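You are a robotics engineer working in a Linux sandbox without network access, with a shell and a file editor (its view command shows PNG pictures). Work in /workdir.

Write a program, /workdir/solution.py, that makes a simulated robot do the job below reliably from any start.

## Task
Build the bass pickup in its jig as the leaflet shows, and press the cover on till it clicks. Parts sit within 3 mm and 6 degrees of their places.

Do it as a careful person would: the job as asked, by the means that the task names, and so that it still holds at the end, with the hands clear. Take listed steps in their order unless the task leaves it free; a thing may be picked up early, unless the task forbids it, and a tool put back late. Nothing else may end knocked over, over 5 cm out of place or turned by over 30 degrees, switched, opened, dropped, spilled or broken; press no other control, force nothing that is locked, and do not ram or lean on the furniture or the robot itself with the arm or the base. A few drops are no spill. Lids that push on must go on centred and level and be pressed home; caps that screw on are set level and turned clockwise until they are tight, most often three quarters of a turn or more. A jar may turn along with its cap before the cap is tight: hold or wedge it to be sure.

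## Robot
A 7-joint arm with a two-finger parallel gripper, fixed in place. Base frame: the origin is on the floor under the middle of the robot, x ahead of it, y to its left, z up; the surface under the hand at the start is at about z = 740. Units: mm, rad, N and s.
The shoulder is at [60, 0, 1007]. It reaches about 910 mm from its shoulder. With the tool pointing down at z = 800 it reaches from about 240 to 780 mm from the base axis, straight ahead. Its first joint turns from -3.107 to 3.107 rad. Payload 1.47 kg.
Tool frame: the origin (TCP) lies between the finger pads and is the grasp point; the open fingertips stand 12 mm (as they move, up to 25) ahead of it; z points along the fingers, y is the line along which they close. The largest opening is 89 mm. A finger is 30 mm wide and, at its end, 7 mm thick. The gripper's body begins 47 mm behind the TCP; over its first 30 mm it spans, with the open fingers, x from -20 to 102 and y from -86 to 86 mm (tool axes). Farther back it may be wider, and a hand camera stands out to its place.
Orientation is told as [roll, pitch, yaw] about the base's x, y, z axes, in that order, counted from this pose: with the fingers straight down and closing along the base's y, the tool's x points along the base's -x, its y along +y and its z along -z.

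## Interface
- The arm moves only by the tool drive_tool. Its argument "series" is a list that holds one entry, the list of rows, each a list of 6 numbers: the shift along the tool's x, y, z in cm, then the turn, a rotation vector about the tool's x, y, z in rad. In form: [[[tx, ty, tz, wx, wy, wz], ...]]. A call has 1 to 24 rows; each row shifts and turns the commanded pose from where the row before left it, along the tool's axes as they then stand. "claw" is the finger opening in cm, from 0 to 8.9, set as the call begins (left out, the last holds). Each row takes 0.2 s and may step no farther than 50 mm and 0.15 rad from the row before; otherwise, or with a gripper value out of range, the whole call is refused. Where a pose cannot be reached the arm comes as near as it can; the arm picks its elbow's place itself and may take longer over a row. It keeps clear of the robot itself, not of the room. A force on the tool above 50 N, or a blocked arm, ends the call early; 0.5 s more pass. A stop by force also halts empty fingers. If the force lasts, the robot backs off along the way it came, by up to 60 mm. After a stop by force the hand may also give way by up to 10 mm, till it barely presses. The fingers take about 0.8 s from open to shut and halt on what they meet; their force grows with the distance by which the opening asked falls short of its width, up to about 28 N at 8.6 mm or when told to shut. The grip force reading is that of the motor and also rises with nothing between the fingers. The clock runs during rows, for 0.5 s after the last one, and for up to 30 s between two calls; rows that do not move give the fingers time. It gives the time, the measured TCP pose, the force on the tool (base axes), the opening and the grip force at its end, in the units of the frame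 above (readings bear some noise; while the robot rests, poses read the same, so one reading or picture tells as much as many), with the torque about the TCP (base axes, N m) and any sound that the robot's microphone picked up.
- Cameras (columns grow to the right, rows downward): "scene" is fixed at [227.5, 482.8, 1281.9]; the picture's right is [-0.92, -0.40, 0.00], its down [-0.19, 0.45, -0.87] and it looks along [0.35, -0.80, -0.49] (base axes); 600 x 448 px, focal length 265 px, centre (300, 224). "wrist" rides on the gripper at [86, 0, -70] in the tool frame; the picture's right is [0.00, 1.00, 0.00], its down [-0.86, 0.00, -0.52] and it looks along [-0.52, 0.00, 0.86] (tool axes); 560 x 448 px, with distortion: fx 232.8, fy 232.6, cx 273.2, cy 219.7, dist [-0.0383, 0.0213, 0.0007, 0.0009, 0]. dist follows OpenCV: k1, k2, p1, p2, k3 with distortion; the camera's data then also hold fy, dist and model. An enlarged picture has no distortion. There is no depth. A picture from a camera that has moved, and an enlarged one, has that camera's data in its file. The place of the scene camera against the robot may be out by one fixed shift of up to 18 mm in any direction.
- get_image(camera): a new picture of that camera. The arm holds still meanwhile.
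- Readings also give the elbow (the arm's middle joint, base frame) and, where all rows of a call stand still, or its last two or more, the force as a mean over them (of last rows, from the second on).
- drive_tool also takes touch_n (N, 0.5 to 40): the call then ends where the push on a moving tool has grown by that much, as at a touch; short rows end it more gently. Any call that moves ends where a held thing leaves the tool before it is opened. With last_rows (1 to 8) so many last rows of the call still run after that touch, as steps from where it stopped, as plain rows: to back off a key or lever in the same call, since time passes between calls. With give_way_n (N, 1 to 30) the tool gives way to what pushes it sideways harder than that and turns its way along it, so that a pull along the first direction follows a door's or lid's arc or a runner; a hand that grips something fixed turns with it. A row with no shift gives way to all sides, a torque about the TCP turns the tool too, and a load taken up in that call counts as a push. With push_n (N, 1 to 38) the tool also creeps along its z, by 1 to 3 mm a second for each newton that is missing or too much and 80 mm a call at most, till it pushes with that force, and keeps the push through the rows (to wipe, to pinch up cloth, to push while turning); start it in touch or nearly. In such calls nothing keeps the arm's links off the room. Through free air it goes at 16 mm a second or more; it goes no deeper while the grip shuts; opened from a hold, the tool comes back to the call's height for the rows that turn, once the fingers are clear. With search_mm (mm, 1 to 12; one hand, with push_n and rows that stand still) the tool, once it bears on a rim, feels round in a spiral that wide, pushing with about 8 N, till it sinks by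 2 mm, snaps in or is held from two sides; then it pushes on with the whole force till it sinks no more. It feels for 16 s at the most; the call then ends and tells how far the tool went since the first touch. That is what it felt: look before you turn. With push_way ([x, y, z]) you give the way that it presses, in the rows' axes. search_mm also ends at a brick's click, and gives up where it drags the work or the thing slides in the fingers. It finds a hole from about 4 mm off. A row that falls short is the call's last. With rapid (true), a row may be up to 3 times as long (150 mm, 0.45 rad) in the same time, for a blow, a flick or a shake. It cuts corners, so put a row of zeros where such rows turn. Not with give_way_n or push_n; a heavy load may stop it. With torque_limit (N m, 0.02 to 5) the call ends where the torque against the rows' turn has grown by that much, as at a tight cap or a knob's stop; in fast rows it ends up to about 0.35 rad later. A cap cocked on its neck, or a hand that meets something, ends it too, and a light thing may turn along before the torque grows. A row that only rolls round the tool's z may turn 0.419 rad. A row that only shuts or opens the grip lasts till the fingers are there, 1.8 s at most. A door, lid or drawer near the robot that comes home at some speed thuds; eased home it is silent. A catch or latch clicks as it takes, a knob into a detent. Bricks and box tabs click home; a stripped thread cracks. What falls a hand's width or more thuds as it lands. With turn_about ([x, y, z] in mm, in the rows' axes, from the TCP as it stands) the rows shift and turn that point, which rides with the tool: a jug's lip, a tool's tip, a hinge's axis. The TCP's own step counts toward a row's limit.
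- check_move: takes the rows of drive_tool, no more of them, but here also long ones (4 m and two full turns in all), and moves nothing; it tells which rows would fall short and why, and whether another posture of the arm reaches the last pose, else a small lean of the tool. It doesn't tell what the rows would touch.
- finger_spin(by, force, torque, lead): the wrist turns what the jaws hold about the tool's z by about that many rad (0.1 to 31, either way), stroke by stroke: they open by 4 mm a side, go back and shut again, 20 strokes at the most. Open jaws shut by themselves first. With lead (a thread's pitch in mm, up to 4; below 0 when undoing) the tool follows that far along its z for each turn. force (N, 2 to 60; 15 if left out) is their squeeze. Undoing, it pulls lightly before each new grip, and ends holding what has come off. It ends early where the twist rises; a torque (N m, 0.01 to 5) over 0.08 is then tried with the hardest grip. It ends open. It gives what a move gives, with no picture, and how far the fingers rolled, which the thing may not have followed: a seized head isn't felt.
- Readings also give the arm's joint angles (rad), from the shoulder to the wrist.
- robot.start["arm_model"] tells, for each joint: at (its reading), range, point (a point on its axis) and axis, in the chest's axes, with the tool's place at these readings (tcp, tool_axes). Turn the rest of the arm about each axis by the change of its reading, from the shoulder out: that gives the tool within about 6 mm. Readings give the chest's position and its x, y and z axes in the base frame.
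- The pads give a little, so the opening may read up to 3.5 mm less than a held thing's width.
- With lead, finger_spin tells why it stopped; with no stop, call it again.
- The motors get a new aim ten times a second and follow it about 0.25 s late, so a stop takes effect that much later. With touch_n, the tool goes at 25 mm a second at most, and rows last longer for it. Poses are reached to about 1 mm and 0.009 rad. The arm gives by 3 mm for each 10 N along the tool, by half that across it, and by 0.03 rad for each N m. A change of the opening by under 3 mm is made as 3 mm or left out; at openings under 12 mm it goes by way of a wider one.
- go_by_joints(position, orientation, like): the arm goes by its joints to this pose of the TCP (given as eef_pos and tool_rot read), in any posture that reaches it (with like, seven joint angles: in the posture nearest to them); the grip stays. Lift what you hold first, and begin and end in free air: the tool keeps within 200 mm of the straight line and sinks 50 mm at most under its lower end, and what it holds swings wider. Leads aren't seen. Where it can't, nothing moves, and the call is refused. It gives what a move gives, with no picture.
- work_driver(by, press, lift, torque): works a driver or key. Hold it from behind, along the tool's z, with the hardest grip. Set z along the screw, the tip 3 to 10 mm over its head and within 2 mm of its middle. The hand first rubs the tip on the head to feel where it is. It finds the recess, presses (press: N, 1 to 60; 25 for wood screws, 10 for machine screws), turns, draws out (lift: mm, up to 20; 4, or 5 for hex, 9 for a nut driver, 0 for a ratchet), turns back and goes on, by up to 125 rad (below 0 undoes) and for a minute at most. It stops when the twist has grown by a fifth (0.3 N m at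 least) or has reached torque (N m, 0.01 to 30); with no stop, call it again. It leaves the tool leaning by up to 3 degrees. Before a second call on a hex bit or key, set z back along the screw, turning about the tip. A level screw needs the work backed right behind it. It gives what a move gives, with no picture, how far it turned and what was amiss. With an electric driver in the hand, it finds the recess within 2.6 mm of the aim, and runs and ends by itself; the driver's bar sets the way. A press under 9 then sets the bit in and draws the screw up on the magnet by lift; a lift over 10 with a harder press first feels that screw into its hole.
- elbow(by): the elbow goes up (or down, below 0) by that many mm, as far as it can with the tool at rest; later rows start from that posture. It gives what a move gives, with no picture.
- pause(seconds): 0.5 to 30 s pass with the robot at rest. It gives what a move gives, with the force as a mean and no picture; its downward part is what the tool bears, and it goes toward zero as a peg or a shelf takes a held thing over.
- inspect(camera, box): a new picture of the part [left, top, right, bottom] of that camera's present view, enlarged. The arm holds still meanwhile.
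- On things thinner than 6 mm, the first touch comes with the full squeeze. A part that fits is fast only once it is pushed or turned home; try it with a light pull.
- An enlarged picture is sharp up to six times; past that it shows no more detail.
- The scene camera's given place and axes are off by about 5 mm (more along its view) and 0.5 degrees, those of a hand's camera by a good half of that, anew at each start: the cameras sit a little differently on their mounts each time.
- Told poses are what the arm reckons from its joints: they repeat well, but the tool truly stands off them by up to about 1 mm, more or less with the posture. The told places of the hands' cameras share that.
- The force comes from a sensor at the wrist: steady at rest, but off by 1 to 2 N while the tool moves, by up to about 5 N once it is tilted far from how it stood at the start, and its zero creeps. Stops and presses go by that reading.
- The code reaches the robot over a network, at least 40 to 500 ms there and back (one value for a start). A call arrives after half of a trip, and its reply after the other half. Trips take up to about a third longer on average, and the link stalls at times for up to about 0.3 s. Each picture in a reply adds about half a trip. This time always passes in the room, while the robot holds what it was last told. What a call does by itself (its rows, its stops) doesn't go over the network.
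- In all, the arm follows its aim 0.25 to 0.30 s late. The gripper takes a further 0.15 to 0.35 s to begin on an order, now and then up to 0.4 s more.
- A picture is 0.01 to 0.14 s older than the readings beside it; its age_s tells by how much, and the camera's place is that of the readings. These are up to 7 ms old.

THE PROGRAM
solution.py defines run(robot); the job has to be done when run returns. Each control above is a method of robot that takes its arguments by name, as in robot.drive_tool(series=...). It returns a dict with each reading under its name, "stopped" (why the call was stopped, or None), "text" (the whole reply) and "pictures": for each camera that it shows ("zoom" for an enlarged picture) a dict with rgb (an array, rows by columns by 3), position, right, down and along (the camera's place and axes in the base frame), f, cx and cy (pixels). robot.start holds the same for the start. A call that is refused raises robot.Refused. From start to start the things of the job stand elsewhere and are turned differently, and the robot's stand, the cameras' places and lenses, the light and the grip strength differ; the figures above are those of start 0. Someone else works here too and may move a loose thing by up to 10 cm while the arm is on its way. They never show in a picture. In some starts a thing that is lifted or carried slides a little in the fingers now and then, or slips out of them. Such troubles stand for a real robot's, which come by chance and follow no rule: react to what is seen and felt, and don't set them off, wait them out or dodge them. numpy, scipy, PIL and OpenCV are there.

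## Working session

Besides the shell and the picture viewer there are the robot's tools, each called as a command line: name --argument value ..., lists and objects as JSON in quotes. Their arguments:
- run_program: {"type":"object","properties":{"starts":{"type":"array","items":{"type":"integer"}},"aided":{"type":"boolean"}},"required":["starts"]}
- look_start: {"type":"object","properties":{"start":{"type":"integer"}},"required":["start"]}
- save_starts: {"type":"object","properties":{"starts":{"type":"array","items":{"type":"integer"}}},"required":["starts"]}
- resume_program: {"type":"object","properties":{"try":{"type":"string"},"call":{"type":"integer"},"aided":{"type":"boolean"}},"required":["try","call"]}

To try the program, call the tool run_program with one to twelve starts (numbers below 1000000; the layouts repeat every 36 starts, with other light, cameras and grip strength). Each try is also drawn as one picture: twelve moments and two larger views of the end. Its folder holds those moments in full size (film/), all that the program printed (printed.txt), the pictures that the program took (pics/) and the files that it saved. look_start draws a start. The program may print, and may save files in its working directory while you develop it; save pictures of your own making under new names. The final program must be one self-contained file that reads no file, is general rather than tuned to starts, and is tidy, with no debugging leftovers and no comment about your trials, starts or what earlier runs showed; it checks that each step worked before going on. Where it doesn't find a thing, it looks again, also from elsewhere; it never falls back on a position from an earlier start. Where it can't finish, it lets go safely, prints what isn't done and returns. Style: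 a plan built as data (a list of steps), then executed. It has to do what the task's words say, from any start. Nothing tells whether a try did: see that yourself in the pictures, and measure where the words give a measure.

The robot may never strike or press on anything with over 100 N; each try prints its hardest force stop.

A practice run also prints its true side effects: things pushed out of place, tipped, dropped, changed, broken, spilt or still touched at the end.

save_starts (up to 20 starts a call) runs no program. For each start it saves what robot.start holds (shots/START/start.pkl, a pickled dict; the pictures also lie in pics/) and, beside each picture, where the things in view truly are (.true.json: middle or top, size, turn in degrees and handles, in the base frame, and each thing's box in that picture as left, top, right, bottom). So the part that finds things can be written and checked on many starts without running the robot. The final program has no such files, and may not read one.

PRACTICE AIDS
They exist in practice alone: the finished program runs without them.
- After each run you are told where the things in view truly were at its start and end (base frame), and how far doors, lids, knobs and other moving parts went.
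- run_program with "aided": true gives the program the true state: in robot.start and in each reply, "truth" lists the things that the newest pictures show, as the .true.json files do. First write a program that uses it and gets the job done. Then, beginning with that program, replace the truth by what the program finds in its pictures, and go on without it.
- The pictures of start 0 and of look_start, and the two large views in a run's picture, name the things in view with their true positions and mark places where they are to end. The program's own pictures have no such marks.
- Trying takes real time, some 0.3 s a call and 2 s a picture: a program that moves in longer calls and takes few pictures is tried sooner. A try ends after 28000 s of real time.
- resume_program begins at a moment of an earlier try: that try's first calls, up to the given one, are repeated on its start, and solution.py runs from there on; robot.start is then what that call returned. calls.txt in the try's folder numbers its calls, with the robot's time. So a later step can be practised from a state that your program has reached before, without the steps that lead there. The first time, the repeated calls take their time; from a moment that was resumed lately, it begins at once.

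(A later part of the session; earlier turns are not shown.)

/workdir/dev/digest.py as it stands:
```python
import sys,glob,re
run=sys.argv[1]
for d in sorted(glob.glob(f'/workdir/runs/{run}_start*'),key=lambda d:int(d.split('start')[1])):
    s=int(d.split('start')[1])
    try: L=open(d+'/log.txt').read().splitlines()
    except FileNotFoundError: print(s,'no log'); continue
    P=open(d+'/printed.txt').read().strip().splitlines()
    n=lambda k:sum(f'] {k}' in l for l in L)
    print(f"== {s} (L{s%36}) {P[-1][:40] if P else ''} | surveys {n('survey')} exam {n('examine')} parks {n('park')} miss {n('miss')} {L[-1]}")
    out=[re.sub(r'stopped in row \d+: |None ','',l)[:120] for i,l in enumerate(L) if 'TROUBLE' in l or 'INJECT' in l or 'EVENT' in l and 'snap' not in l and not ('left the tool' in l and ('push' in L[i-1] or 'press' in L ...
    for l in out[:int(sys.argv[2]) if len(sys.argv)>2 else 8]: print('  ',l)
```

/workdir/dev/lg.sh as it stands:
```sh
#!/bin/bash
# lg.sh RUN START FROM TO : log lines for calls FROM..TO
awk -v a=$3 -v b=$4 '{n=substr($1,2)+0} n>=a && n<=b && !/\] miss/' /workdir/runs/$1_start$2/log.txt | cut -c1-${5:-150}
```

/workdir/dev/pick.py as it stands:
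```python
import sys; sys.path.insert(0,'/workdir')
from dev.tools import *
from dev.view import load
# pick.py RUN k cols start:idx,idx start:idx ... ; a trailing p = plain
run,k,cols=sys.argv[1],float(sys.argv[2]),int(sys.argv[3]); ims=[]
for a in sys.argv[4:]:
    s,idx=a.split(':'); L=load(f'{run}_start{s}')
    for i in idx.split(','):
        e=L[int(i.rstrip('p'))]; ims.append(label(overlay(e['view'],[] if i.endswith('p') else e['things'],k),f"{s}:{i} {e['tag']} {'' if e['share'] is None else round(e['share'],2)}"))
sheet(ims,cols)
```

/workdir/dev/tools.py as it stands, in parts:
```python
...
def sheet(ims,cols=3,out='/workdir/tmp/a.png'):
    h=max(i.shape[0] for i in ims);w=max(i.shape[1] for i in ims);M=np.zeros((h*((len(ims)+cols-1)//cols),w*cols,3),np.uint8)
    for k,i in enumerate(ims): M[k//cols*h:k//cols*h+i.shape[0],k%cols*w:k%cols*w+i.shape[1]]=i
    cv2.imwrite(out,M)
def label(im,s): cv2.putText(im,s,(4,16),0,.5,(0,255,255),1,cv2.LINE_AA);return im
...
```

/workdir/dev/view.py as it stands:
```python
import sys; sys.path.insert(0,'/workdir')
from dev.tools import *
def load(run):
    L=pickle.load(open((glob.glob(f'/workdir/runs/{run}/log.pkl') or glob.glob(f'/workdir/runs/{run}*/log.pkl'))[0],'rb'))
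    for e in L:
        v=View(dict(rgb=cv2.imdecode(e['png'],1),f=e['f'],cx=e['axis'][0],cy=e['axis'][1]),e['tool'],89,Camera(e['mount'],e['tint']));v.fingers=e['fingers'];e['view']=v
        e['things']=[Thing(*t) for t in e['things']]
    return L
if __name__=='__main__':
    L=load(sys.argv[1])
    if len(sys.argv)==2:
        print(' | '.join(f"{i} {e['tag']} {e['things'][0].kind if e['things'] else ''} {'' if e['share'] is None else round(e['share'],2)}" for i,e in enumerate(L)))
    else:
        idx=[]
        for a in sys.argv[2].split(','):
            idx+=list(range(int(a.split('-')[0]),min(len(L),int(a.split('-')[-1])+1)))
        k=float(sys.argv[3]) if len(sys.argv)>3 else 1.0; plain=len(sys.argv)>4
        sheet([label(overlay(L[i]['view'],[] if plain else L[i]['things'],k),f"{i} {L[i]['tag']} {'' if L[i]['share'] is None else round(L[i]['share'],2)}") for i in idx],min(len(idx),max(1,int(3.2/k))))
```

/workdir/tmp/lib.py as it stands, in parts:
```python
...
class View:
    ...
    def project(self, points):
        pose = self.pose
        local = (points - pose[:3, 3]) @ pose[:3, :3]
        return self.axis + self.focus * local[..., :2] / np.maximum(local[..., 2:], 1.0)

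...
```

run_program --starts '[42,47,53,37,39,41,44,51]'

```text
start 42: the program ran to its end; ended at 1683 s after 733 calls; force stops 0; side effects: none; picture: runs/019_start42/film.png
truly, at the start (base frame, mm): pickup base plate middle [368.0, -178.0, 751.0], turned 12.0 degrees; ceramic bar magnet middle [419.0, 52.0, 744.0], turned -106.0 degrees; wound bass coil middle [603.0, -291.0, 746.0], turned 68.0 degrees; wound bass coil middle [675.0, -281.0, 746.0], turned -87.0 degrees; steel pole piece middle [469.0, -107.0, 751.0], turned 40.0 degrees; steel pole piece middle [715.0, -37.0, 751.0], turned -81.0 degrees; steel pole piece middle [630.0, -112.0, 751.0], turned -29.0 degrees; steel pole piece middle [691.0, 169.0, 751.0], turned -179.0 degrees; steel pole piece middle [374.0, -44.0, 751.0], turned 141.0 degrees; steel pole piece middle [578.0, -171.0, 751.0], turned 65.0 degrees; steel pole piece middle [314.0, 55.0, 751.0], turned 13.0 degrees; bass pickup cover middle [666.0, 68.0, 751.0], turned 167.0 degrees; pole piece stand middle [507.0, 135.0, 748.0], turned -90.0 degrees; plate rest middle [482.0, -210.0, 745.0], turned -90.0 degrees
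truly, at the end (base frame, mm): pickup base plate middle [547.0, -49.0, 767.0], turned 90.0 degrees; wound bass coil middle [536.0, -49.0, 772.0], turned 90.0 degrees; wound bass coil middle [559.0, -50.0, 772.0], turned -90.0 degrees; steel pole piece middle [559.0, -59.0, 771.0], turned 44.0 degrees; steel pole piece middle [536.0, -78.0, 771.0], turned -49.0 degrees; steel pole piece middle [559.0, -40.0, 771.0], turned -17.0 degrees; steel pole piece middle [536.0, -59.0, 771.0], turned 167.0 degrees; steel pole piece middle [536.0, -39.0, 771.0], turned 153.0 degrees; steel pole piece middle [536.0, -20.0, 771.0], turned 70.0 degrees; steel pole piece middle [559.0, -78.0, 771.0], turned -46.0 degrees; steel pole piece middle [559.0, -21.0, 771.0], turned 138.0 degrees; bass pickup cover middle [547.0, -49.0, 771.0], turned 90.0 degrees; plate rest middle [482.0, -210.0, 745.0], turned -90.0 degrees; pole piece stand middle [507.0, 135.0, 748.0], turned -90.0 degrees; pickup leaflet middle [858.0, -106.0, 873.0], turned -97.0 degrees
plate into the jig: the plate is not in the fingers
magnet into the plate's recess: the magnet is not in the fingers
magnet into the plate's recess: there is no room to take the magnet
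magnet into the plate's recess: no magnet is to be seen
far coil onto its pins: the coil is not in the fingers
pole 4 into the near coil: the pole is not in the fingers
The pickup is built.

start 47: the program ran to its end; ended at 630 s after 334 calls; force stops 0; side effects: none; picture: runs/019_start47/film.png
truly, at the start (base frame, mm): pickup base plate middle [407.0, -205.0, 751.0], turned -71.0 degrees; ceramic bar magnet middle [481.0, 10.0, 744.0], turned -165.0 degrees; wound bass coil middle [722.0, -67.0, 746.0], turned 145.0 degrees; wound bass coil middle [646.0, -201.0, 746.0], turned -98.0 degrees; steel pole piece middle [472.0, -62.0, 751.0], turned 72.0 degrees; steel pole piece middle [457.0, 83.0, 751.0], turned 67.0 degrees; steel pole piece middle [384.0, 83.0, 751.0], turned -157.0 degrees; steel pole piece middle [547.0, -146.0, 751.0], turned 165.0 degrees; steel pole piece middle [695.0, 39.0, 751.0], turned -147.0 degrees; steel pole piece middle [461.0, 175.0, 751.0], turned 26.0 degrees; steel pole piece middle [712.0, 8.0, 751.0], turned -113.0 degrees; bass pickup cover middle [701.0, 138.0, 751.0], turned 34.0 degrees; tuner washer middle [646.0, 480.0, 761.0], turned -90.0 degrees; pole piece stand middle [557.0, 135.0, 748.0], turned -90.0 degrees; tuner washer middle [646.0, 520.0, 761.0], turned -90.0 degrees; brass tuner nut middle [688.0, 480.0, 763.0], turned -90.0 degrees
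truly, at the end (base frame, mm): pickup base plate middle [597.0, -50.0, 767.0], turned -90.0 degrees; ceramic bar magnet middle [582.0, -43.0, 764.0], turned 151.0 degrees; wound bass coil middle [722.0, -67.0, 746.0], turned 145.0 degrees; wound bass coil middle [646.0, -201.0, 746.0], turned -98.0 degrees; steel pole piece middle [547.0, -146.0, 751.0], turned 165.0 degrees; bass pickup cover middle [701.0, 138.0, 751.0], turned 34.0 degrees; plate rest middle [532.0, -210.0, 745.0], turned -90.0 degrees
magnet into the plate's recess: the magnet is not in the fingers
magnet into the plate's recess: there is no room to take the magnet
magnet into the plate's recess: there is no room to take the magnet
magnet into the plate's recess: there is no room to take the magnet
magnet into the plate's recess: there is no room to take the magnet
magnet into the plate's recess: there is no room to take the magnet
Not done: magnet into the plate's recess; far coil onto its pins; near coil onto its pins; pole 1 into the far coil; pole 2 into the far coil; pole 3 into the far coil; pole 4 into the far coil; pole 1 into the near coil; pole 2 into the near coil; pole 3 into the near coil; pole 4 into the near coil; cover over the coils; press the cover till it clicks

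start 53: the program ran to its end; ended at 775 s after 337 calls; force stops 0; side effects: none; picture: runs/019_start53/film.png
truly, at the start (base frame, mm): pickup base plate middle [433.0, -241.0, 751.0], turned 52.0 degrees; ceramic bar magnet middle [409.0, 39.0, 744.0], turned -161.0 degrees; wound bass coil middle [593.0, -293.0, 746.0], turned -5.0 degrees; wound bass coil middle [758.0, -106.0, 746.0], turned -55.0 degrees; steel pole piece middle [486.0, 1.0, 751.0], turned -155.0 degrees; steel pole piece middle [735.0, 142.0, 751.0], turned 43.0 degrees; steel pole piece middle [667.0, -203.0, 751.0], turned -116.0 degrees; steel pole piece middle [632.0, -174.0, 751.0], turned -19.0 degrees; steel pole piece middle [466.0, -78.0, 751.0], turned -159.0 degrees; bass pickup cover middle [688.0, 228.0, 751.0], turned 161.0 degrees; plate rest middle [532.0, -210.0, 745.0], turned -90.0 degrees
truly, at the end (base frame, mm): pickup base plate middle [597.0, -49.0, 767.0], turned 90.0 degrees; ceramic bar magnet middle [592.0, -50.0, 764.0], turned 90.0 degrees; wound bass coil middle [593.0, -293.0, 746.0], turned -5.0 degrees; wound bass coil middle [758.0, -106.0, 746.0], turned -55.0 degrees; steel pole piece middle [486.0, 1.0, 751.0], turned -155.0 degrees; steel pole piece middle [673.0, -51.0, 751.0], turned 70.0 degrees; steel pole piece middle [667.0, -203.0, 751.0], turned -116.0 degrees; steel pole piece middle [632.0, -174.0, 751.0], turned -19.0 degrees; steel pole piece middle [671.0, -23.0, 751.0], turned -30.0 degrees; steel pole piece middle [466.0, -78.0, 751.0], turned -159.0 degrees; bass pickup cover middle [688.0, 228.0, 751.0], turned 161.0 degrees; plate rest middle [532.0, -210.0, 745.0], turned -90.0 degrees; pickup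 leaflet middle [911.0, -26.0, 873.0], turned -89.0 degrees; pole piece stand middle [557.0, 135.0, 748.0], turned -90.0 degrees
magnet into the plate's recess: the magnet is not in the fingers
magnet into the plate's recess: there is no room to take the magnet
magnet into the plate's recess: there is no room to take the magnet
magnet into the plate's recess: there is no room to take the magnet
magnet into the plate's recess: there is no room to take the magnet
magnet into the plate's recess: there is no room to take the magnet
Not done: magnet into the plate's recess; far coil onto its pins; near coil onto its pins; pole 1 into the far coil; pole 2 into the far coil; pole 3 into the far coil; pole 4 into the far coil; pole 1 into the near coil; pole 2 into the near coil; pole 3 into the near coil; pole 4 into the near coil; cover over the coils; press the cover till it clicks

start 37: the program ran to its end; ended at 1554 s after 430 calls; force stops 0; side effects: none; picture: runs/019_start37/film.png
truly, at the start (base frame, mm): pickup base plate middle [400.0, -56.0, 751.0], turned -141.0 degrees; ceramic bar magnet middle [431.0, 62.0, 744.0], turned -149.0 degrees; wound bass coil middle [618.0, -132.0, 746.0], turned -170.0 degrees; wound bass coil middle [646.0, -219.0, 746.0], turned -116.0 degrees; steel pole piece middle [379.0, 231.0, 751.0], turned -135.0 degrees; steel pole piece middle [630.0, 197.0, 751.0], turned -72.0 degrees; steel pole piece middle [340.0, 150.0, 751.0], turned -165.0 degrees; steel pole piece middle [675.0, -40.0, 751.0], turned 155.0 degrees; steel pole piece middle [713.0, -81.0, 751.0], turned 92.0 degrees; steel pole piece middle [430.0, 196.0, 751.0], turned 68.0 degrees; steel pole piece middle [368.0, 68.0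, 751.0], turned -136.0 degrees; steel pole piece middle [682.0, 24.0, 751.0], turned -44.0 degrees; bass pickup cover middle [660.0, 135.0, 751.0], turned -167.0 degrees; pole piece stand middle [507.0, 185.0, 748.0], turned -90.0 degrees; tuner washer middle [596.0, 530.0, 761.0], turned -90.0 degrees; brass tuner nut middle [638.0, 530.0, 763.0], turned -90.0 degrees
truly, at the end (base frame, mm): pickup base plate middle [547.0, 1.0, 767.0], turned -90.0 degrees; ceramic bar magnet middle [548.0, 1.0, 762.0], turned 90.0 degrees; wound bass coil middle [618.0, -133.0, 746.0], turned -172.0 degrees; wound bass coil middle [624.0, -5.0, 751.0], turned -93.0 degrees; steel pole piece middle [379.0, 231.0, 751.0], turned -135.0 degrees; steel pole piece middle [630.0, 197.0, 751.0], turned -72.0 degrees; steel pole piece middle [340.0, 150.0, 751.0], turned -165.0 degrees; steel pole piece middle [675.0, -40.0, 751.0], turned 155.0 degrees; steel pole piece middle [713.0, -81.0, 751.0], turned 92.0 degrees; steel pole piece middle [430.0, 196.0, 751.0], turned 68.0 degrees; steel pole piece middle [368.0, 68.0, 751.0], turned -136.0 degrees; steel pole piece middle [682.0, 24.0, 751.0], turned -44.0 degrees; bass pickup cover middle [660.0, 135.0, 751.0], turned -167.0 degrees; plate rest middle [482.0, -160.0, 745.0], turned -90.0 degrees; pickup leaflet middle [877.0, 17.0, 873.0], turned -90.0 degrees; pole piece stand middle [507.0, 185.0, 748.0], turned -90.0 degrees
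far coil onto its pins: the coil is not in the fingers
far coil onto its pins: the coil is not in the fingers
far coil onto its pins: the coil is not in the fingers
far coil onto its pins: the coil is not in the fingers
far coil onto its pins: the coil is not in the fingers
far coil onto its pins: the coil is not in the fingers
Not done: far coil onto its pins; near coil onto its pins; pole 1 into the far coil; pole 2 into the far coil; pole 3 into the far coil; pole 4 into the far coil; pole 1 into the near coil; pole 2 into the near coil; pole 3 into the near coil; pole 4 into the near coil; cover over the coils; press the cover till it clicks

start 39: the program ran to its end; ended at 748 s after 363 calls; force stops 0; side effects: none; picture: runs/019_start39/film.png
truly, at the start (base frame, mm): pickup base plate middle [344.0, -238.0, 751.0], turned 176.0 degrees; ceramic bar magnet middle [647.0, -92.0, 744.0], turned -173.0 degrees; wound bass coil middle [628.0, -154.0, 746.0], turned -158.0 degrees; wound bass coil middle [699.0, -276.0, 746.0], turned -43.0 degrees; steel pole piece middle [441.0, 12.0, 751.0], turned 142.0 degrees; steel pole piece middle [643.0, 138.0, 751.0], turned -9.0 degrees; steel pole piece middle [632.0, 69.0, 751.0], turned -90.0 degrees; steel pole piece middle [449.0, 155.0, 751.0], turned -92.0 degrees; steel pole piece middle [401.0, 55.0, 751.0], turned -93.0 degrees; steel pole piece middle [665.0, 204.0, 751.0], turned 13.0 degrees; steel pole piece middle [580.0, 59.0, 751.0], turned -1.0 degrees; steel pole piece middle [648.0, 166.0, 751.0], turned -125.0 degrees; bass pickup cover middle [677.0, 4.0, 751.0], turned -1.0 degrees; pole piece stand middle [507.0, 135.0, 748.0], turned -90.0 degrees; plate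 rest middle [482.0, -210.0, 745.0], turned -90.0 degrees
truly, at the end (base frame, mm): pickup base plate middle [446.0, -51.0, 751.0], turned -136.0 degrees; ceramic bar magnet middle [647.0, -92.0, 744.0], turned -173.0 degrees; wound bass coil middle [628.0, -154.0, 746.0], turned -158.0 degrees; wound bass coil middle [699.0, -276.0, 746.0], turned -43.0 degrees; steel pole piece middle [441.0, 12.0, 751.0], turned 142.0 degrees; steel pole piece middle [643.0, 138.0, 751.0], turned -9.0 degrees; steel pole piece middle [632.0, 69.0, 751.0], turned -90.0 degrees; steel pole piece middle [449.0, 155.0, 751.0], turned -92.0 degrees; steel pole piece middle [401.0, 55.0, 751.0], turned -93.0 degrees; steel pole piece middle [665.0, 204.0, 751.0], turned 13.0 degrees; steel pole piece middle [580.0, 59.0, 751.0], turned -1.0 degrees; steel pole piece middle [648.0, 166.0, 751.0], turned -125.0 degrees; bass pickup cover middle [677.0, 4.0, 751.0], turned -1.0 degrees; pole piece stand middle [507.0, 135.0, 748.0], turned -90.0 degrees; plate rest middle [482.0, -210.0, 745.0], turned -90.0 degrees; tuner washer middle [596.0, 480.0, 761.0], turned -90.0 degrees
plate into the jig: the plate is not in the fingers
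plate into the jig: the plate is not in the fingers
plate into the jig: no plate is to be seen
plate into the jig: no plate is to be seen
plate into the jig: no plate is to be seen
plate into the jig: no plate is to be seen
Not done: plate into the jig; magnet into the plate's recess; far coil onto its pins; near coil onto its pins; pole 1 into the far coil; pole 2 into the far coil; pole 3 into the far coil; pole 4 into the far coil; pole 1 into the near coil; pole 2 into the near coil; pole 3 into the near coil; pole 4 into the near coil; cover over the coils; press the cover till it clicks

start 41: the program ran to its end; ended at 1140 s after 555 calls; force stops 0; side effects: none; picture: runs/019_start41/film.png
truly, at the start (base frame, mm): pickup base plate middle [703.0, -235.0, 751.0], turned -22.0 degrees; ceramic bar magnet middle [699.0, 71.0, 744.0], turned 69.0 degrees; wound bass coil middle [700.0, -126.0, 746.0], turned 116.0 degrees; wound bass coil middle [455.0, 43.0, 746.0], turned 172.0 degrees; steel pole piece middle [477.0, 286.0, 751.0], turned -39.0 degrees; steel pole piece middle [576.0, -175.0, 751.0], turned 30.0 degrees; steel pole piece middle [742.0, -55.0, 751.0], turned -108.0 degrees; steel pole piece middle [386.0, -6.0, 751.0], turned 61.0 degrees; steel pole piece middle [650.0, 132.0, 751.0], turned 160.0 degrees; steel pole piece middle [522.0, 64.0, 751.0], turned -106.0 degrees; steel pole piece middle [489.0, 91.0, 751.0], turned 98.0 degrees; steel pole piece middle [635.0, -111.0, 751.0], turned 169.0 degrees; bass pickup cover middle [396.0, 158.0, 751.0], turned -171.0 degrees; plate rest middle [532.0, -160.0, 745.0], turned -90.0 degrees; pole piece stand middle [557.0, 185.0, 748.0], turned -90.0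 degrees
truly, at the end (base frame, mm): pickup base plate middle [597.0, 1.0, 767.0], turned -90.0 degrees; wound bass coil middle [610.0, 1.0, 772.0], turned 90.0 degrees; wound bass coil middle [586.0, 1.0, 772.0], turned 90.0 degrees; steel pole piece middle [609.0, -28.0, 771.0], turned -75.0 degrees; steel pole piece middle [586.0, 10.0, 771.0], turned 46.0 degrees; steel pole piece middle [586.0, -28.0, 771.0], turned -106.0 degrees; steel pole piece middle [586.0, 29.0, 771.0], turned -70.0 degrees; steel pole piece middle [609.0, 29.0, 771.0], turned 163.0 degrees; steel pole piece middle [609.0, 10.0, 771.0], turned -104.0 degrees; steel pole piece middle [609.0, -9.0, 771.0], turned 70.0 degrees; steel pole piece middle [586.0, -9.0, 771.0], turned -179.0 degrees; bass pickup cover middle [597.0, 1.0, 771.0], turned 90.0 degrees; plate rest middle [532.0, -160.0, 745.0], turned -90.0 degrees; pole piece stand middle [557.0, 185.0, 748.0], turned -90.0 degrees; pickup leaflet middle [917.0, 29.0, 873.0], turned -87.0 degrees
near coil onto its pins: the coil is not in the fingers
pole 1 into the far coil: the pole is not in the fingers
pole 4 into the near coil: the pole is not in the fingers
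cover over the coils: the cover is not in the fingers
The pickup is built.

start 44: the program ran to its end; ended at 1152 s after 499 calls; force stops 0; side effects: none; picture: runs/019_start44/film.png
truly, at the start (base frame, mm): pickup base plate middle [685.0, -7.0, 751.0], turned 71.0 degrees; ceramic bar magnet middle [405.0, -76.0, 744.0], turned -45.0 degrees; wound bass coil middle [558.0, -255.0, 746.0], turned -84.0 degrees; wound bass coil middle [635.0, -322.0, 746.0], turned -27.0 degrees; steel pole piece middle [333.0, 55.0, 751.0], turned 36.0 degrees; steel pole piece middle [619.0, 32.0, 751.0], turned 44.0 degrees; steel pole piece middle [424.0, 227.0, 751.0], turned -136.0 degrees; steel pole piece middle [666.0, -172.0, 751.0], turned -131.0 degrees; steel pole piece middle [413.0, 125.0, 751.0], turned 167.0 degrees; steel pole piece middle [681.0, -243.0, 751.0], turned -159.0 degrees; steel pole piece middle [599.0, 209.0, 751.0], turned 132.0 degrees; steel pole piece middle [421.0, -218.0, 751.0], turned 116.0 degrees; bass pickup cover middle [647.0, 102.0, 751.0], turned -173.0 degrees; pole piece stand middle [507.0, 85.0, 748.0], turned -90.0 degrees
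truly, at the end (base frame, mm): pickup base plate middle [548.0, -100.0, 767.0], turned 90.0 degrees; wound bass coil middle [536.0, -100.0, 772.0], turned -90.0 degrees; wound bass coil middle [559.0, -100.0, 772.0], turned -90.0 degrees; steel pole piece middle [559.0, -129.0, 771.0], turned 14.0 degrees; steel pole piece middle [536.0, -129.0, 771.0], turned 48.0 degrees; steel pole piece middle [559.0, -72.0, 771.0], turned -161.0 degrees; steel pole piece middle [536.0, -91.0, 771.0], turned -100.0 degrees; steel pole piece middle [559.0, -110.0, 771.0], turned 156.0 degrees; steel pole piece middle [536.0, -109.0, 771.0], turned -135.0 degrees; steel pole piece middle [536.0, -71.0, 771.0], turned 99.0 degrees; steel pole piece middle [559.0, -91.0, 771.0], turned 139.0 degrees; bass pickup cover middle [548.0, -100.0, 771.0], turned 89.0 degrees; plate rest middle [482.0, -260.0, 745.0], turned -90.0 degrees; pole piece stand middle [507.0, 85.0, 748.0], turned -90.0 degrees; pickup leaflet middle [868.0, -162.0, 873.0], turned -93.0 degrees
far coil onto its pins: the coil is not in the fingers
near coil onto its pins: the coil is not in the fingers
near coil onto its pins: the coil is not in the fingers
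The pickup is built.

start 51: the program ran to its end; ended at 1127 s after 531 calls; force stops 0; side effects: none; picture: runs/019_start51/film.png
truly, at the start (base frame, mm): pickup base plate middle [442.0, -29.0, 751.0], turned 94.0 degrees; ceramic bar magnet middle [693.0, 114.0, 744.0], turned 20.0 degrees; wound bass coil middle [617.0, -236.0, 746.0], turned -178.0 degrees; wound bass coil middle [716.0, -58.0, 746.0], turned 53.0 degrees; steel pole piece middle [377.0, 27.0, 751.0], turned 69.0 degrees; steel pole piece middle [447.0, 128.0, 751.0], turned 38.0 degrees; steel pole piece middle [522.0, 68.0, 751.0], turned 71.0 degrees; steel pole piece middle [465.0, 241.0, 751.0], turned -3.0 degrees; steel pole piece middle [652.0, -19.0, 751.0], turned 131.0 degrees; bass pickup cover middle [680.0, 241.0, 751.0], turned 109.0 degrees; plate rest middle [532.0, -160.0, 745.0], turned -90.0 degrees
truly, at the end (base frame, mm): pickup base plate middle [597.0, 1.0, 767.0], turned 90.0 degrees; wound bass coil middle [585.0, 1.0, 772.0], turned -90.0 degrees; wound bass coil middle [610.0, 0.0, 772.0], turned 90.0 degrees; steel pole piece middle [585.0, 29.0, 771.0], turned 161.0 degrees; steel pole piece middle [609.0, -28.0, 771.0], turned 13.0 degrees; steel pole piece middle [609.0, 29.0, 771.0], turned 58.0 degrees; steel pole piece middle [586.0, -28.0, 771.0], turned -47.0 degrees; steel pole piece middle [586.0, -9.0, 771.0], turned 85.0 degrees; steel pole piece middle [609.0, -10.0, 771.0], turned -180.0 degrees; steel pole piece middle [609.0, 10.0, 771.0], turned -22.0 degrees; steel pole piece middle [585.0, 10.0, 771.0], turned -79.0 degrees; bass pickup cover middle [597.0, 1.0, 771.0], turned 90.0 degrees; plate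 rest middle [532.0, -160.0, 745.0], turned -90.0 degrees; pole piece stand middle [557.0, 185.0, 748.0], turned -90.0 degrees; pickup leaflet middle [919.0, 19.0, 873.0], turned -87.0 degrees
plate into the jig: the jig is not plain enough to set the camera by
pole 1 into the far coil: the pole is not in the fingers
The pickup is built.
```

```bash
cd /workdir && python dev/digest.py 019 12 | cut -c1-170
```

```text
== 37 (L1) Not done: far coil onto its pins; near c | surveys 6 exam 9 parks 0 miss 1 [430 p163] cpu 819
   [102 p27] INJECT coil [564.1 -12.  840.1] jig [547.    0.2 748. ]
   [105 p27] TROUBLE far coil onto its pins the coil is not in the fingers
   [180 p60] TROUBLE far coil onto its pins the coil is not in the fingers
   [238 p84] TROUBLE far coil onto its pins the coil is not in the fingers
   [294 p107] TROUBLE far coil onto its pins the coil is not in the fingers
   [353 p131] TROUBLE far coil onto its pins the coil is not in the fingers
   [428 p163] TROUBLE far coil onto its pins the coil is not in the fingers
== 39 (L3) Not done: plate into the jig; magnet int | surveys 6 exam 2 parks 1 miss 1 [361 p148] cpu 232
   [58 p21] EVENT the held thing left the tool [546.5, -49.1, 814.5]
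   [59 p21] TROUBLE plate into the jig the plate is not in the fingers
   [135 p50] INJECT plate [505.4 -62.5 839.6] jig [547.  -49.9 748. ]
   [138 p50] TROUBLE plate into the jig the plate is not in the fingers
   [195 p74] TROUBLE plate into the jig no plate is to be seen
   [242 p94] EVENT refused go_by_joints it found no way there; nothing moved
   [254 p100] TROUBLE plate into the jig no plate is to be seen
   [305 p124] TROUBLE plate into the jig no plate is to be seen
   [352 p144] EVENT refused go_by_joints it found no way there; nothing moved
   [360 p148] TROUBLE plate into the jig no plate is to be seen
== 41 (L5) The pickup is built. | surveys 5 exam 2 parks 3 miss 2 [555 p146] cpu 148
   [122 p30] EVENT the held thing left the tool [479.1, 35.0, 840.0]
   [123 p30] INJECT coil [543.8  12.9 840.1] jig [597.1   0.  748. ]
   [126 p30] TROUBLE near coil onto its pins the coil is not in the fingers
   [192 p51] INJECT pole [566.5 -24.  840.8] jig [597.1   0.  748. ]
   [195 p51] TROUBLE pole 1 into the far coil the pole is not in the fingers
   [392 p97] INJECT pole [551.2  20.9 840.1] jig [597.1   0.  748. ]
   [395 p97] TROUBLE pole 4 into the near coil the pole is not in the fingers
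   [492 p126] EVENT the held thing left the tool [456.3, 109.6, 839.9]
   [493 p126] TROUBLE cover over the coils the cover is not in the fingers
== 42 (L6) The pickup is built. | surveys 7 exam 15 parks 2 miss 0 [733 p221] cpu 436
   [59 p21] INJECT plate [514.  -72.9 839.3] jig [547.2 -49.8 748. ]
   [62 p21] TROUBLE plate into the jig the plate is not in the fingers
   [150 p48] INJECT magnet [531.7 -39.2 840.3] jig [547.2 -49.8 748. ]
   [153 p48] TROUBLE magnet into the plate's recess the magnet is not in the fingers
   [201 p65] TROUBLE magnet into the plate's recess there is no room to take the magnet
   [292 p102] TROUBLE magnet into the plate's recess no magnet is to be seen
   [405 p140] EVENT the held thing left the tool [675.6, -281.1, 796.6]
   [405 p140] TROUBLE far coil onto its pins the coil is not in the fingers
   [626 p191] INJECT pole [ 563.1 -116.4  840. ] jig [547.2 -49.8 748. ]
   [629 p191] TROUBLE pole 4 into the near coil the pole is not in the fingers
== 44 (L8) The pickup is built. | surveys 4 exam 8 parks 0 miss 0 [499 p137] cpu 177
   [115 p33] INJECT coil [ 594.9 -201.2  839.8] jig [547.  -99.5 748. ]
   [118 p33] TROUBLE far coil onto its pins the coil is not in the fingers
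   [198 p60] INJECT coil [ 545.6 -171.7  839.7] jig [547.  -99.5 748. ]
   [201 p60] TROUBLE near coil onto its pins the coil is not in the fingers
   [253 p81] INJECT coil [ 553.6 -185.9  840.1] jig [547.  -99.5 748. ]
   [256 p81] TROUBLE near coil onto its pins the coil is not in the fingers
== 47 (L11) Not done: magnet into the plate's recess | surveys 6 exam 0 parks 0 miss 0 [334 p109] cpu 129
   [80 p24] INJECT magnet [568.5 -36.1 839.8] jig [597.2 -50.4 748. ]
   [83 p24] TROUBLE magnet into the plate's recess the magnet is not in the fingers
   [133 p41] TROUBLE magnet into the plate's recess there is no room to take the magnet
   [183 p58] TROUBLE magnet into the plate's recess there is no room to take the magnet
   [233 p75] TROUBLE magnet into the plate's recess there is no room to take the magnet
   [283 p92] TROUBLE magnet into the plate's recess there is no room to take the magnet
   [333 p109] TROUBLE magnet into the plate's recess there is no room to take the magnet
== 51 (L15) The pickup is built. | surveys 3 exam 8 parks 4 miss 0 [531 p147] cpu 210
   [47 p20] TROUBLE plate into the jig the jig is not plain enough to set the camera by
   [198 p57] INJECT pole [591.8 -25.3 840.7] jig [596.2   0.1 748. ]
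   [201 p57] TROUBLE pole 1 into the far coil the pole is not in the fingers
== 53 (L17) Not done: magnet into the plate's recess | surveys 6 exam 9 parks 0 miss 0 [337 p137] cpu 182
   [81 p24] INJECT magnet [593.9 -47.4 840. ] jig [597.2 -49.7 748. ]
   [84 p24] TROUBLE magnet into the plate's recess the magnet is not in the fingers
   [149 p53] TROUBLE magnet into the plate's recess there is no room to take the magnet
   [201 p77] TROUBLE magnet into the plate's recess there is no room to take the magnet
   [246 p97] TROUBLE magnet into the plate's recess there is no room to take the magnet
   [284 p114] TROUBLE magnet into the plate's recess there is no room to take the magnet
   [336 p137] TROUBLE magnet into the plate's recess there is no room to take the magnet
```

```bash
cd /workdir && dev/lg.sh 019 47 80 190 330 | grep -v "push\|grip\|press"; dev/lg.sh 019 53 81 205 330 | grep -v "push\|grip\|press"; dev/lg.sh 019 37 102 240 330 | grep -v "push\|press"; dev/lg.sh 019 39 135 256 330 | grep -v "push\|press"
```

```text
[80 p24] INJECT magnet [568.5 -36.1 839.8] jig [597.2 -50.4 748. ]
[83 p24] TROUBLE magnet into the plate's recess the magnet is not in the fingers
[86 p25] placed magnet 0.59 [-1.5  0.   5.9] [1.6 0.2 6.1]
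[124 p37] unwind [-0.239, 0.431, 1.201, 1.686, -0.417, 1.314, -0.534]
[126 p37] unwound [0.661, 0.201, 0.101, 1.7, -0.023, 1.244, -0.806]
[133 p41] survey jig(597,-50,0) stand(557,135,0) cover(701,137,0) rest(531,-210,0) coil(723,-68,0) coil(646,-202,0) magnet(831,111,21) pole(458,83,0) pole(461,174,0) pole(472,-63,0) pole(695,38,0) pole(712,8,0) pole(748,46,0) pole(385,83,0) pole(546,-147,0)
[133 p41] TROUBLE magnet into the plate's recess there is no room to take the magnet
[136 p42] placed magnet 0.53 [-0.9 -0.3  8. ] [1.  0.5 8.9]
[174 p54] unwind [-0.703, 0.297, 1.489, 1.887, -0.312, 1.246, -0.688]
[176 p54] unwound [0.417, 0.047, 0.237, 1.892, -0.014, 1.204, -0.913]
[183 p58] survey jig(597,-50,0) stand(557,135,0) cover(701,138,0) rest(533,-210,0) coil(722,-68,0) coil(647,-203,0) magnet(829,-223,13) pole(385,82,0) pole(461,175,0) pole(471,-62,0) pole(547,-146,0) pole(712,9,0) pole(748,47,0) pole(695,39,0) pole(458,83,0)
[183 p58] TROUBLE magnet into the plate's recess there is no room to take the magnet
[186 p59] placed magnet 0.54 [-1.4 -0.2  5.6] [1.5 0.5 6.1]
[81 p24] INJECT magnet [593.9 -47.4 840. ] jig [597.2 -49.7 748. ]
[84 p24] TROUBLE magnet into the plate's recess the magnet is not in the fingers
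[87 p25] placed magnet 0.46 [-0.9 -0.7  2.9] [1.  0.8 3.4]
[116 p38] unwind [-1.485, 0.515, 2.042, 2.131, -0.475, 1.293, -0.822]
[118 p38] unwound [0.377, -0.195, -0.019, 2.154, -0.002, 1.187, -1.211]
[129 p44] examine pole [735.3 141.9 740. ] yaw 22.3 tilt 0.0 0.68 0.9
[136 p47] examine pole [747.4  88.4 740. ] yaw -44.4 tilt 0.0 0.74 0.89
[143 p50] examine pole [ 632.3 -174.   740. ] yaw -29.6 tilt 0.0 0.76 0.91
[149 p53] examine pole [ 666.6 -202.6  740. ] yaw -14.4 tilt 0.0 0.61 0.91
[149 p53] survey jig(597,-50,0) stand(557,136,0) cover(688,228,0) rest(532,-209,0) coil(759,-107,0) coil(594,-292,0) magnet(936,228,0) pole(465,-78,0) pole(673,-25,0) pole(485,1,0) pole(673,-51,0) pole(735,142,0) pole(747,88,0) pole(632,-174,0) pole(667,-203,0)
[149 p53] TROUBLE magnet into the plate's recess there is no room to take the magnet
[151 p54] placed magnet 0.44 [-1.   0.1  3.1] [1.  0.1 3.3]
[178 p66] unwind [-0.693, 0.307, 1.482, 1.876, -0.319, 1.257, -0.682]
[180 p66] unwound [0.375, 0.049, 0.278, 1.892, -0.009, 1.204, -0.915]
[193 p73] examine pole [747.4  88.1 740. ] yaw -28.7 tilt 0.0 0.66 0.89
[201 p77] examine pole [ 632.5 -173.8  740. ] yaw -115.9 tilt 0.0 0.82 0.92
[201 p77] survey jig(597,-50,0) stand(557,135,0) cover(688,228,0) rest(533,-210,0) coil(758,-106,0) coil(594,-294,0) magnet(829,-194,12) pole(466,-79,0) pole(666,-202,0) pole(673,-51,0) pole(486,2,0) pole(736,142,0) pole(671,-23,0) pole(747,88,0) pole(633,-174,0)
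[201 p77] TROUBLE magnet into the plate's recess there is no room to take the magnet
[203 p78] placed magnet 0.48 [ 0.1 -0.   1.2] [0.1 0.  1.5]
[102 p27] INJECT coil [564.1 -12.  840.1] jig [547.    0.2 748. ]
[105 p27] TROUBLE far coil onto its pins the coil is not in the fingers
[108 p28] placed coil 0.14 [-1.  -0.9  5.3] [1.1 1.2 5.3]
[154 p50] examine coil [ 617.7 -131.6  739.9] yaw 9.9 tilt 0.0 0.77 0.97
[162 p54] examine pole [367.6  68.2 740. ] yaw 15.6 tilt 0.0 0.64 0.75
[168 p57] examine pole [378.5 231.4 740. ] yaw -45.3 tilt 0.0 0.68 0.81
[168 p57] survey jig(547,0,0) stand(506,187,0) cover(660,136,0) rest(482,-159,0) coil(618,-131,0) pole(339,148,0) pole(429,195,0) pole(683,24,0) pole(676,-40,0) pole(630,197,0) pole(713,-80,0) coil(618,-132,0) pole(368,68,0) pole(379,231,0)
[171 p58] look coil [ 617.9 -131.7  740. ] yaw 9.8 tilt 0.0 0.86 moved [ 0.2 -0.2  0. ]
[174 p59] look coil [ 617.9 -131.5  740. ] yaw 9.8 tilt 0.0 0.9 moved [-0.3 -0.1 -0. ]
[177 p60] look coil [ 617.9 -131.7  740. ] yaw 9.8 tilt 0.0 0.96 moved [ 0.  -0.2  0. ]
[179 p60] down cost 10.1 lean 20 twist 0.4 open 32 floor False [ 0.5 -0.2  0.7] [-0.5  0.   0.1]
[180 p60] grip 0.0 [-0.5  0.   0.1]
[180 p60] TROUBLE far coil onto its pins the coil is not in the fingers
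[183 p61] placed coil 0.21 [ 1.  -1.3 11.2] [ 1.1  1.5 11.8]
[210 p73] unwind [-0.691, 0.298, 1.477, 1.88, -0.314, 1.248, -0.688]
[212 p73] unwound [0.41, 0.047, 0.243, 1.894, -0.016, 1.203, -0.913]
[227 p81] examine coil [ 617.7 -131.7  740.1] yaw 9.8 tilt 0.0 0.91 0.95
[227 p81] survey jig(547,0,0) stand(508,185,0) cover(660,136,0) rest(482,-160,0) coil(618,-132,0) pole(368,67,0) pole(431,196,0) pole(630,196,0) pole(675,-39,0) pole(682,25,0) pole(712,-80,0) pole(378,232,0) pole(340,149,0) coil(618,-132,0)
[230 p82] look coil [ 617.6 -131.9  740. ] yaw 9.8 tilt 0.0 0.86 moved [-0.1 -0.2 -0.1]
[233 p83] look coil [ 617.8 -131.3  740. ] yaw 9.9 tilt 0.0 0.89 moved [ 0.1  1.1 -0. ]
[235 p84] look coil [ 617.9 -131.4  740. ] yaw 9.7 tilt 0.0 0.97 moved [ 0.1 -0.1 -0. ]
[237 p84] down cost 9.8 lean 16 twist 3.5 open 32 floor False [ 0.2 -0.3 -0.3] [ 0.2 -0.1 -0.3]
[238 p84] grip 0.0 [ 0.2 -0.1 -0.2]
[238 p84] TROUBLE far coil onto its pins the coil is not in the fingers
[135 p50] INJECT plate [505.4 -62.5 839.6] jig [547.  -49.9 748. ]
[138 p50] TROUBLE plate into the jig the plate is not in the fingers
[141 p51] placed plate 0.32 [ 0.1 -0.6  0.2] [0.3 0.7 0.7]
[168 p63] unwind [-0.691, 0.298, 1.48, 1.883, -0.314, 1.246, -0.682]
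[170 p63] unwound [0.487, 0.049, 0.166, 1.89, -0.01, 1.208, -0.92]
[185 p70] unwind [0.717, 0.536, -1.251, 2.166, 0.661, 0.916, 1.107]
[188 p70] unwound [-0.454, 0.185, -0.009, 2.21, 0.003, 0.749, 1.569]
[195 p74] survey jig(547,-50,0) stand(507,135,0) cover(678,3,0) rest(482,-209,0) coil(629,-155,0) coil(699,-276,0) magnet(647,-93,0) pole(442,12,0) pole(633,68,0) pole(643,138,0) pole(649,166,0) pole(448,155,0) pole(580,58,0) pole(400,55,0) pole(664,204,0)
[195 p74] TROUBLE plate into the jig no plate is to be seen
[197 p75] placed plate 0.31 [-0.2 -0.   0.2] [0.5 0.6 0.6]
[224 p87] unwind [-0.431, 0.335, 1.29, 1.794, -0.337, 1.265, -0.623]
[226 p87] unwound [0.585, 0.119, 0.12, 1.805, -0.007, 1.22, -0.866]
[241 p94] unwind [0.696, 0.501, -1.222, 2.173, 0.623, 0.888, 1.127]
[242 p94] EVENT refused go_by_joints it found no way there; nothing moved
[243 p94] unwound [0.684, 0.485, -1.203, 2.176, 0.597, 0.873, 1.145]
[252 p99] examine plate [534.1 -56.4 759. ] yaw -90.0 tilt 0.0 0.21 0.24
[254 p100] survey jig(547,-50,0) stand(507,135,0) cover(678,4,0) rest(482,-210,0) coil(628,-154,0) coil(699,-277,0) magnet(647,-93,0) pole(441,12,0) pole(632,69,0) pole(644,138,0) pole(647,166,0) pole(664,204,0) pole(449,155,0) pole(400,55,0) pole(580,58,0)
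[254 p100] TROUBLE plate into the jig no plate is to be seen
[256 p101] placed plate 0.3 [0.  0.1 1.5] [0.4 0.5 3.3]
```

```bash
cd /workdir && python dev/view.py 019_start37 | cut -d'|' -f29-58; python dev/view.py 019_start39 | cut -d'|' -f68-76;  python dev/pick.py 019 0.8 3 47:25p 53:25p 37:28p,45 39:69,70
```

```text
 28 placed coil 0.14 | 29 overview   | 30 overview   | 31 overview   | 32 overview   | 33 overview   | 34 overview   | 35 overview   | 36 overview   | 37 overview   | 38 overview   | 39 overview   | 40 overview   | 41 overview   | 42 overview   | 43 overview   | 44 overview   | 45 examine coil 0.26 | 46 examine coil 0.08 | 47 examine coil 0.09 | 48 examine coil 0.97 | 49 second look coil 0.77 | 50 second look coil 0.77 | 51 examine pole 0.31 | 52 examine pole 0.82 | 53 second look pole 0.64 | 54 second look pole 0.64 | 55 examine pole 0.88 | 56 second look pole 0.68 | 57 second look pole 0.68 
 67 overview   | 68 examine plate 0.0 | 69 examine plate 0.0 | 70 examine plate 0.0 | 71 examine plate 0.18 | 72 examine plate 0.0 | 73 examine plate 0.38 | 74 examine plate 0.3 | 75 placed plate 0.31 
```

View /workdir/tmp/a.png

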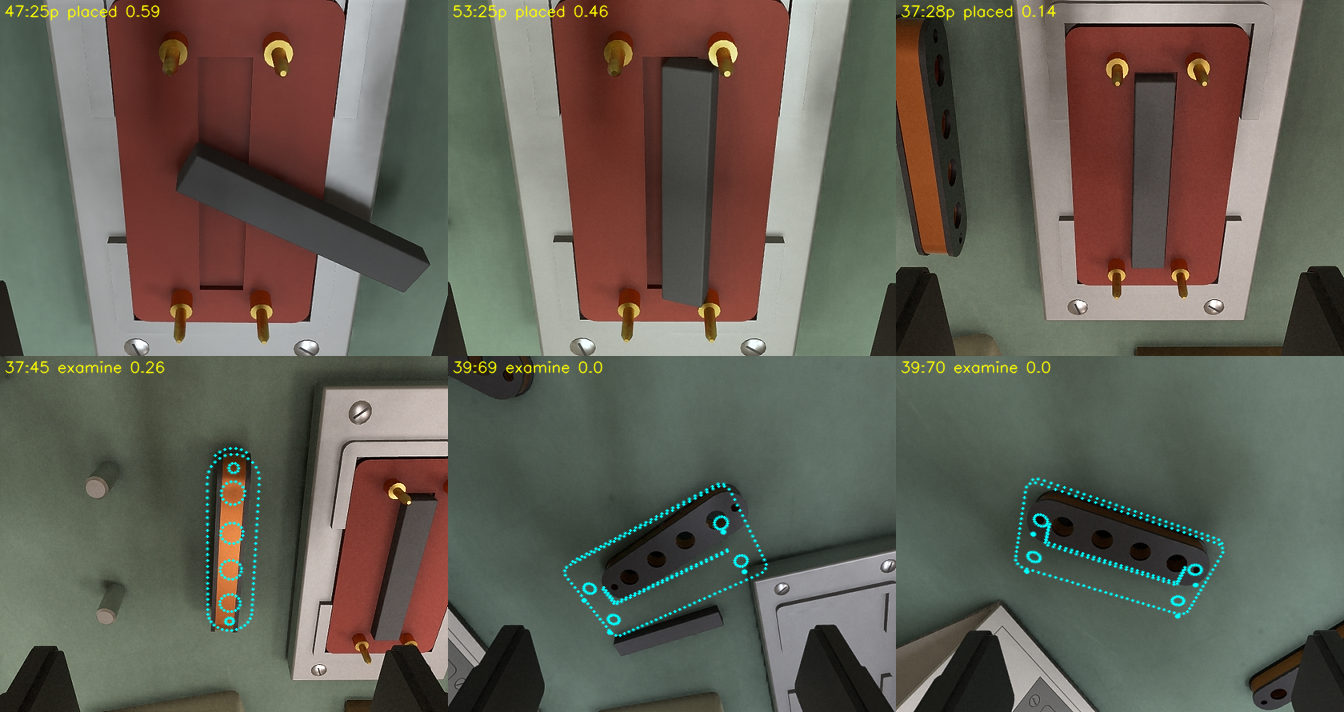

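```bash
cd /workdir && cat > tmp/t.py <<'EOF'
import sys; sys.path.insert(0,'/workdir')
from dev.tools import *
from dev.view import load
ims=[]
def best(run,rng,p):
    L=load(run); V=[L[i]['view'] for i in rng]
    p=np.array(p,float); v=min(V,key=lambda v:np.linalg.norm(v.project(p)-v.limit/2))
    u=v.project(p).astype(int); im=cv2.copyMakeBorder(v.rgb[:,:,::-1],150,150,150,150,0)
    c=im[u[1]+150-110:u[1]+150+110,u[0]+150-130:u[0]+150+130]
    c=cv2.resize(c,None,fx=1.7,fy=1.7,interpolation=cv2.INTER_CUBIC); cv2.circle(c,(221,187),3,(0,255,255),1)
    ims.append(label(c,run))
best('019_start39',range(52,68),(446,-51,750))
best('019_start47',range(26,42),(831,111,745))
best('019_start47',range(43,59),(829,-223,745))
best('019_start53',range(26,42),(936,228,745))
best('019_start53',range(55,71),(829,-194,745))
best('019_start37',range(29,45),(624,-5,750))
sheet(ims,3)
EOF
python tmp/t.py
```

```text
(no output)
```

View /workdir/tmp/a.png

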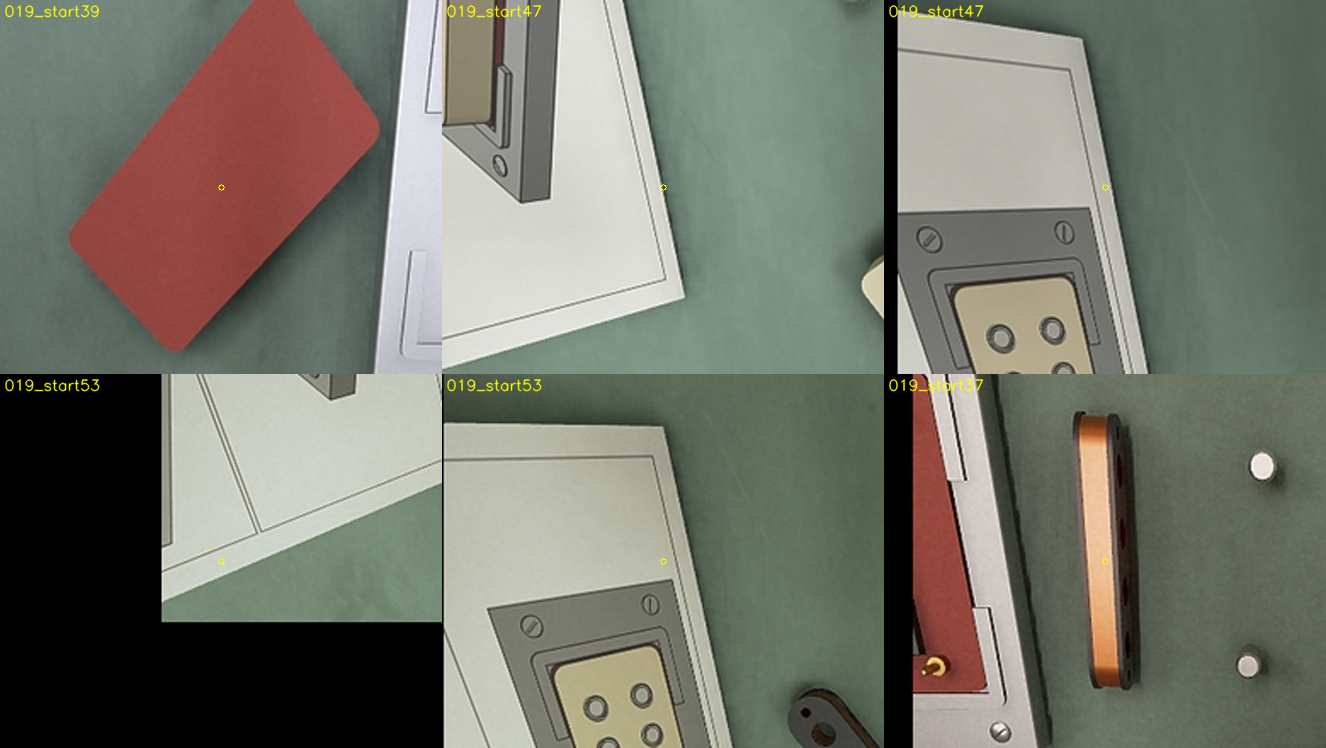

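```bash
cd /workdir && python dev/view.py 019_start51 | cut -d'|' -f17-22,40-45; dev/lg.sh 019 42 153 400 260 | grep -v "push\|grip\|press\|unw"; python dev/pick.py 019 0.6 5 51:16,17,18,19,20
```

```text
 16 calibration jig 0.68 | 17 calibration jig 0.76 | 18 calibration jig 0.53 | 19 calibration jig 0.71 | 20 calibration jig 0.53 | 21 overview   | 39 calibration jig 0.86 | 40 calibration jig 0.92 | 41 calibration jig 0.94 | 42 examine pole 0.92 | 43 second look pole 0.62 | 44 second look pole 0.62 
[153 p48] TROUBLE magnet into the plate's recess the magnet is not in the fingers
[156 p49] placed magnet 0.61 [-0.9 -0.5  8.2] [1.1 1.  9.2]
[201 p65] survey jig(547,-50,0) stand(508,135,0) cover(666,68,0) rest(483,-209,0) coil(675,-281,0) coil(603,-291,0) magnet(929,159,0) pole(373,-45,0) pole(470,-106,0) pole(630,-113,0) pole(696,-88,0) pole(714,-37,0) pole(314,55,0) pole(690,169,0) pole(579,-170
[201 p65] TROUBLE magnet into the plate's recess there is no room to take the magnet
[204 p66] placed magnet 0.62 [-0.9  0.   8.7] [1.1 0.3 9.7]
[259 p86] examine magnet [ 683.8 -285.   758.6] yaw -84.7 tilt 23.2 0.22 0.2
[267 p90] examine magnet [ 472.5 -214.9  752.4] yaw -89.0 tilt 4.6 0.2 0.2
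[273 p93] examine magnet [667.7  66.8 779.4] yaw -19.0 tilt 19.1 0.21 0.21
[280 p96] examine magnet [514.3 -80.4 764.8] yaw -91.8 tilt 13.5 0.34 0.45
[286 p99] examine magnet [547.5 156.7 764.7] yaw -89.6 tilt 78.7 0.18 0.35
[292 p102] examine pole [691.  168.9 740. ] yaw 4.8 tilt 0.0 0.63 0.75
[292 p102] survey jig(547,-50,0) stand(507,136,0) cover(666,68,0) rest(481,-210,0) coil(675,-281,0) coil(602,-291,0) pole(314,55,0) pole(374,-45,0) pole(469,-107,0) pole(630,-113,0) pole(696,-88,0) pole(714,-37,0) pole(579,-172,0) pole(691,169,0)
[292 p102] TROUBLE magnet into the plate's recess no magnet is to be seen
[295 p103] placed magnet 0.55 [-1.   0.6  8.4] [1.1 0.7 9.2]
[349 p123] examine magnet [ 671.5 -283.8  754.3] yaw -86.5 tilt 8.1 0.17 0.2
[357 p127] examine magnet [ 478.7 -202.7  757.7] yaw 90.3 tilt 0.0 0.17 0.16
[363 p130] examine magnet [665.6  76.6 780.2] yaw -16.9 tilt 89.7 0.21 0.21
[370 p133] examine magnet [525.7 -49.4 760. ] yaw -85.3 tilt 0.0 0.76 0.85
[376 p136] examine pole [313.6  55.2 740.1] yaw 30.3 tilt 0.0 0.67 0.79
[376 p136] survey jig(547,-50,0) stand(507,136,0) cover(667,68,0) rest(482,-210,0) coil(675,-281,0) coil(603,-292,0) pole(374,-45,0) pole(469,-106,0) pole(630,-113,0) pole(696,-88,0) pole(714,-37,0) pole(692,169,0) pole(579,-172,0) magnet(526,-49,0) pole(314,5
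[379 p137] look magnet [525.5 -49.7 760. ] yaw -85.4 tilt 0.0 0.92 moved [-0.2 -0.3  0. ]
[381 p137] down cost 0.0 lean 0 twist 1.8 open 22 floor False [ 0.8 -1.  -0.5] [ 0.6  0.4 -0.9]
[385 p138] hover magnet 0.54 slid [0.9 0.  0.4] [-0.2 16.1  3.8]
[387 p138] touch [ 0.6 -0.3  1.3] fall 0.0 [ 0.5  0.4 -0.1]
[388 p138] search [ 0.4 -0.4  0.8] [-1.8 -0.8  6.8] 
[393 p139] placed magnet 0.81 [-1.1  0.1  2.7] [1.3 0.4 3.9]
```

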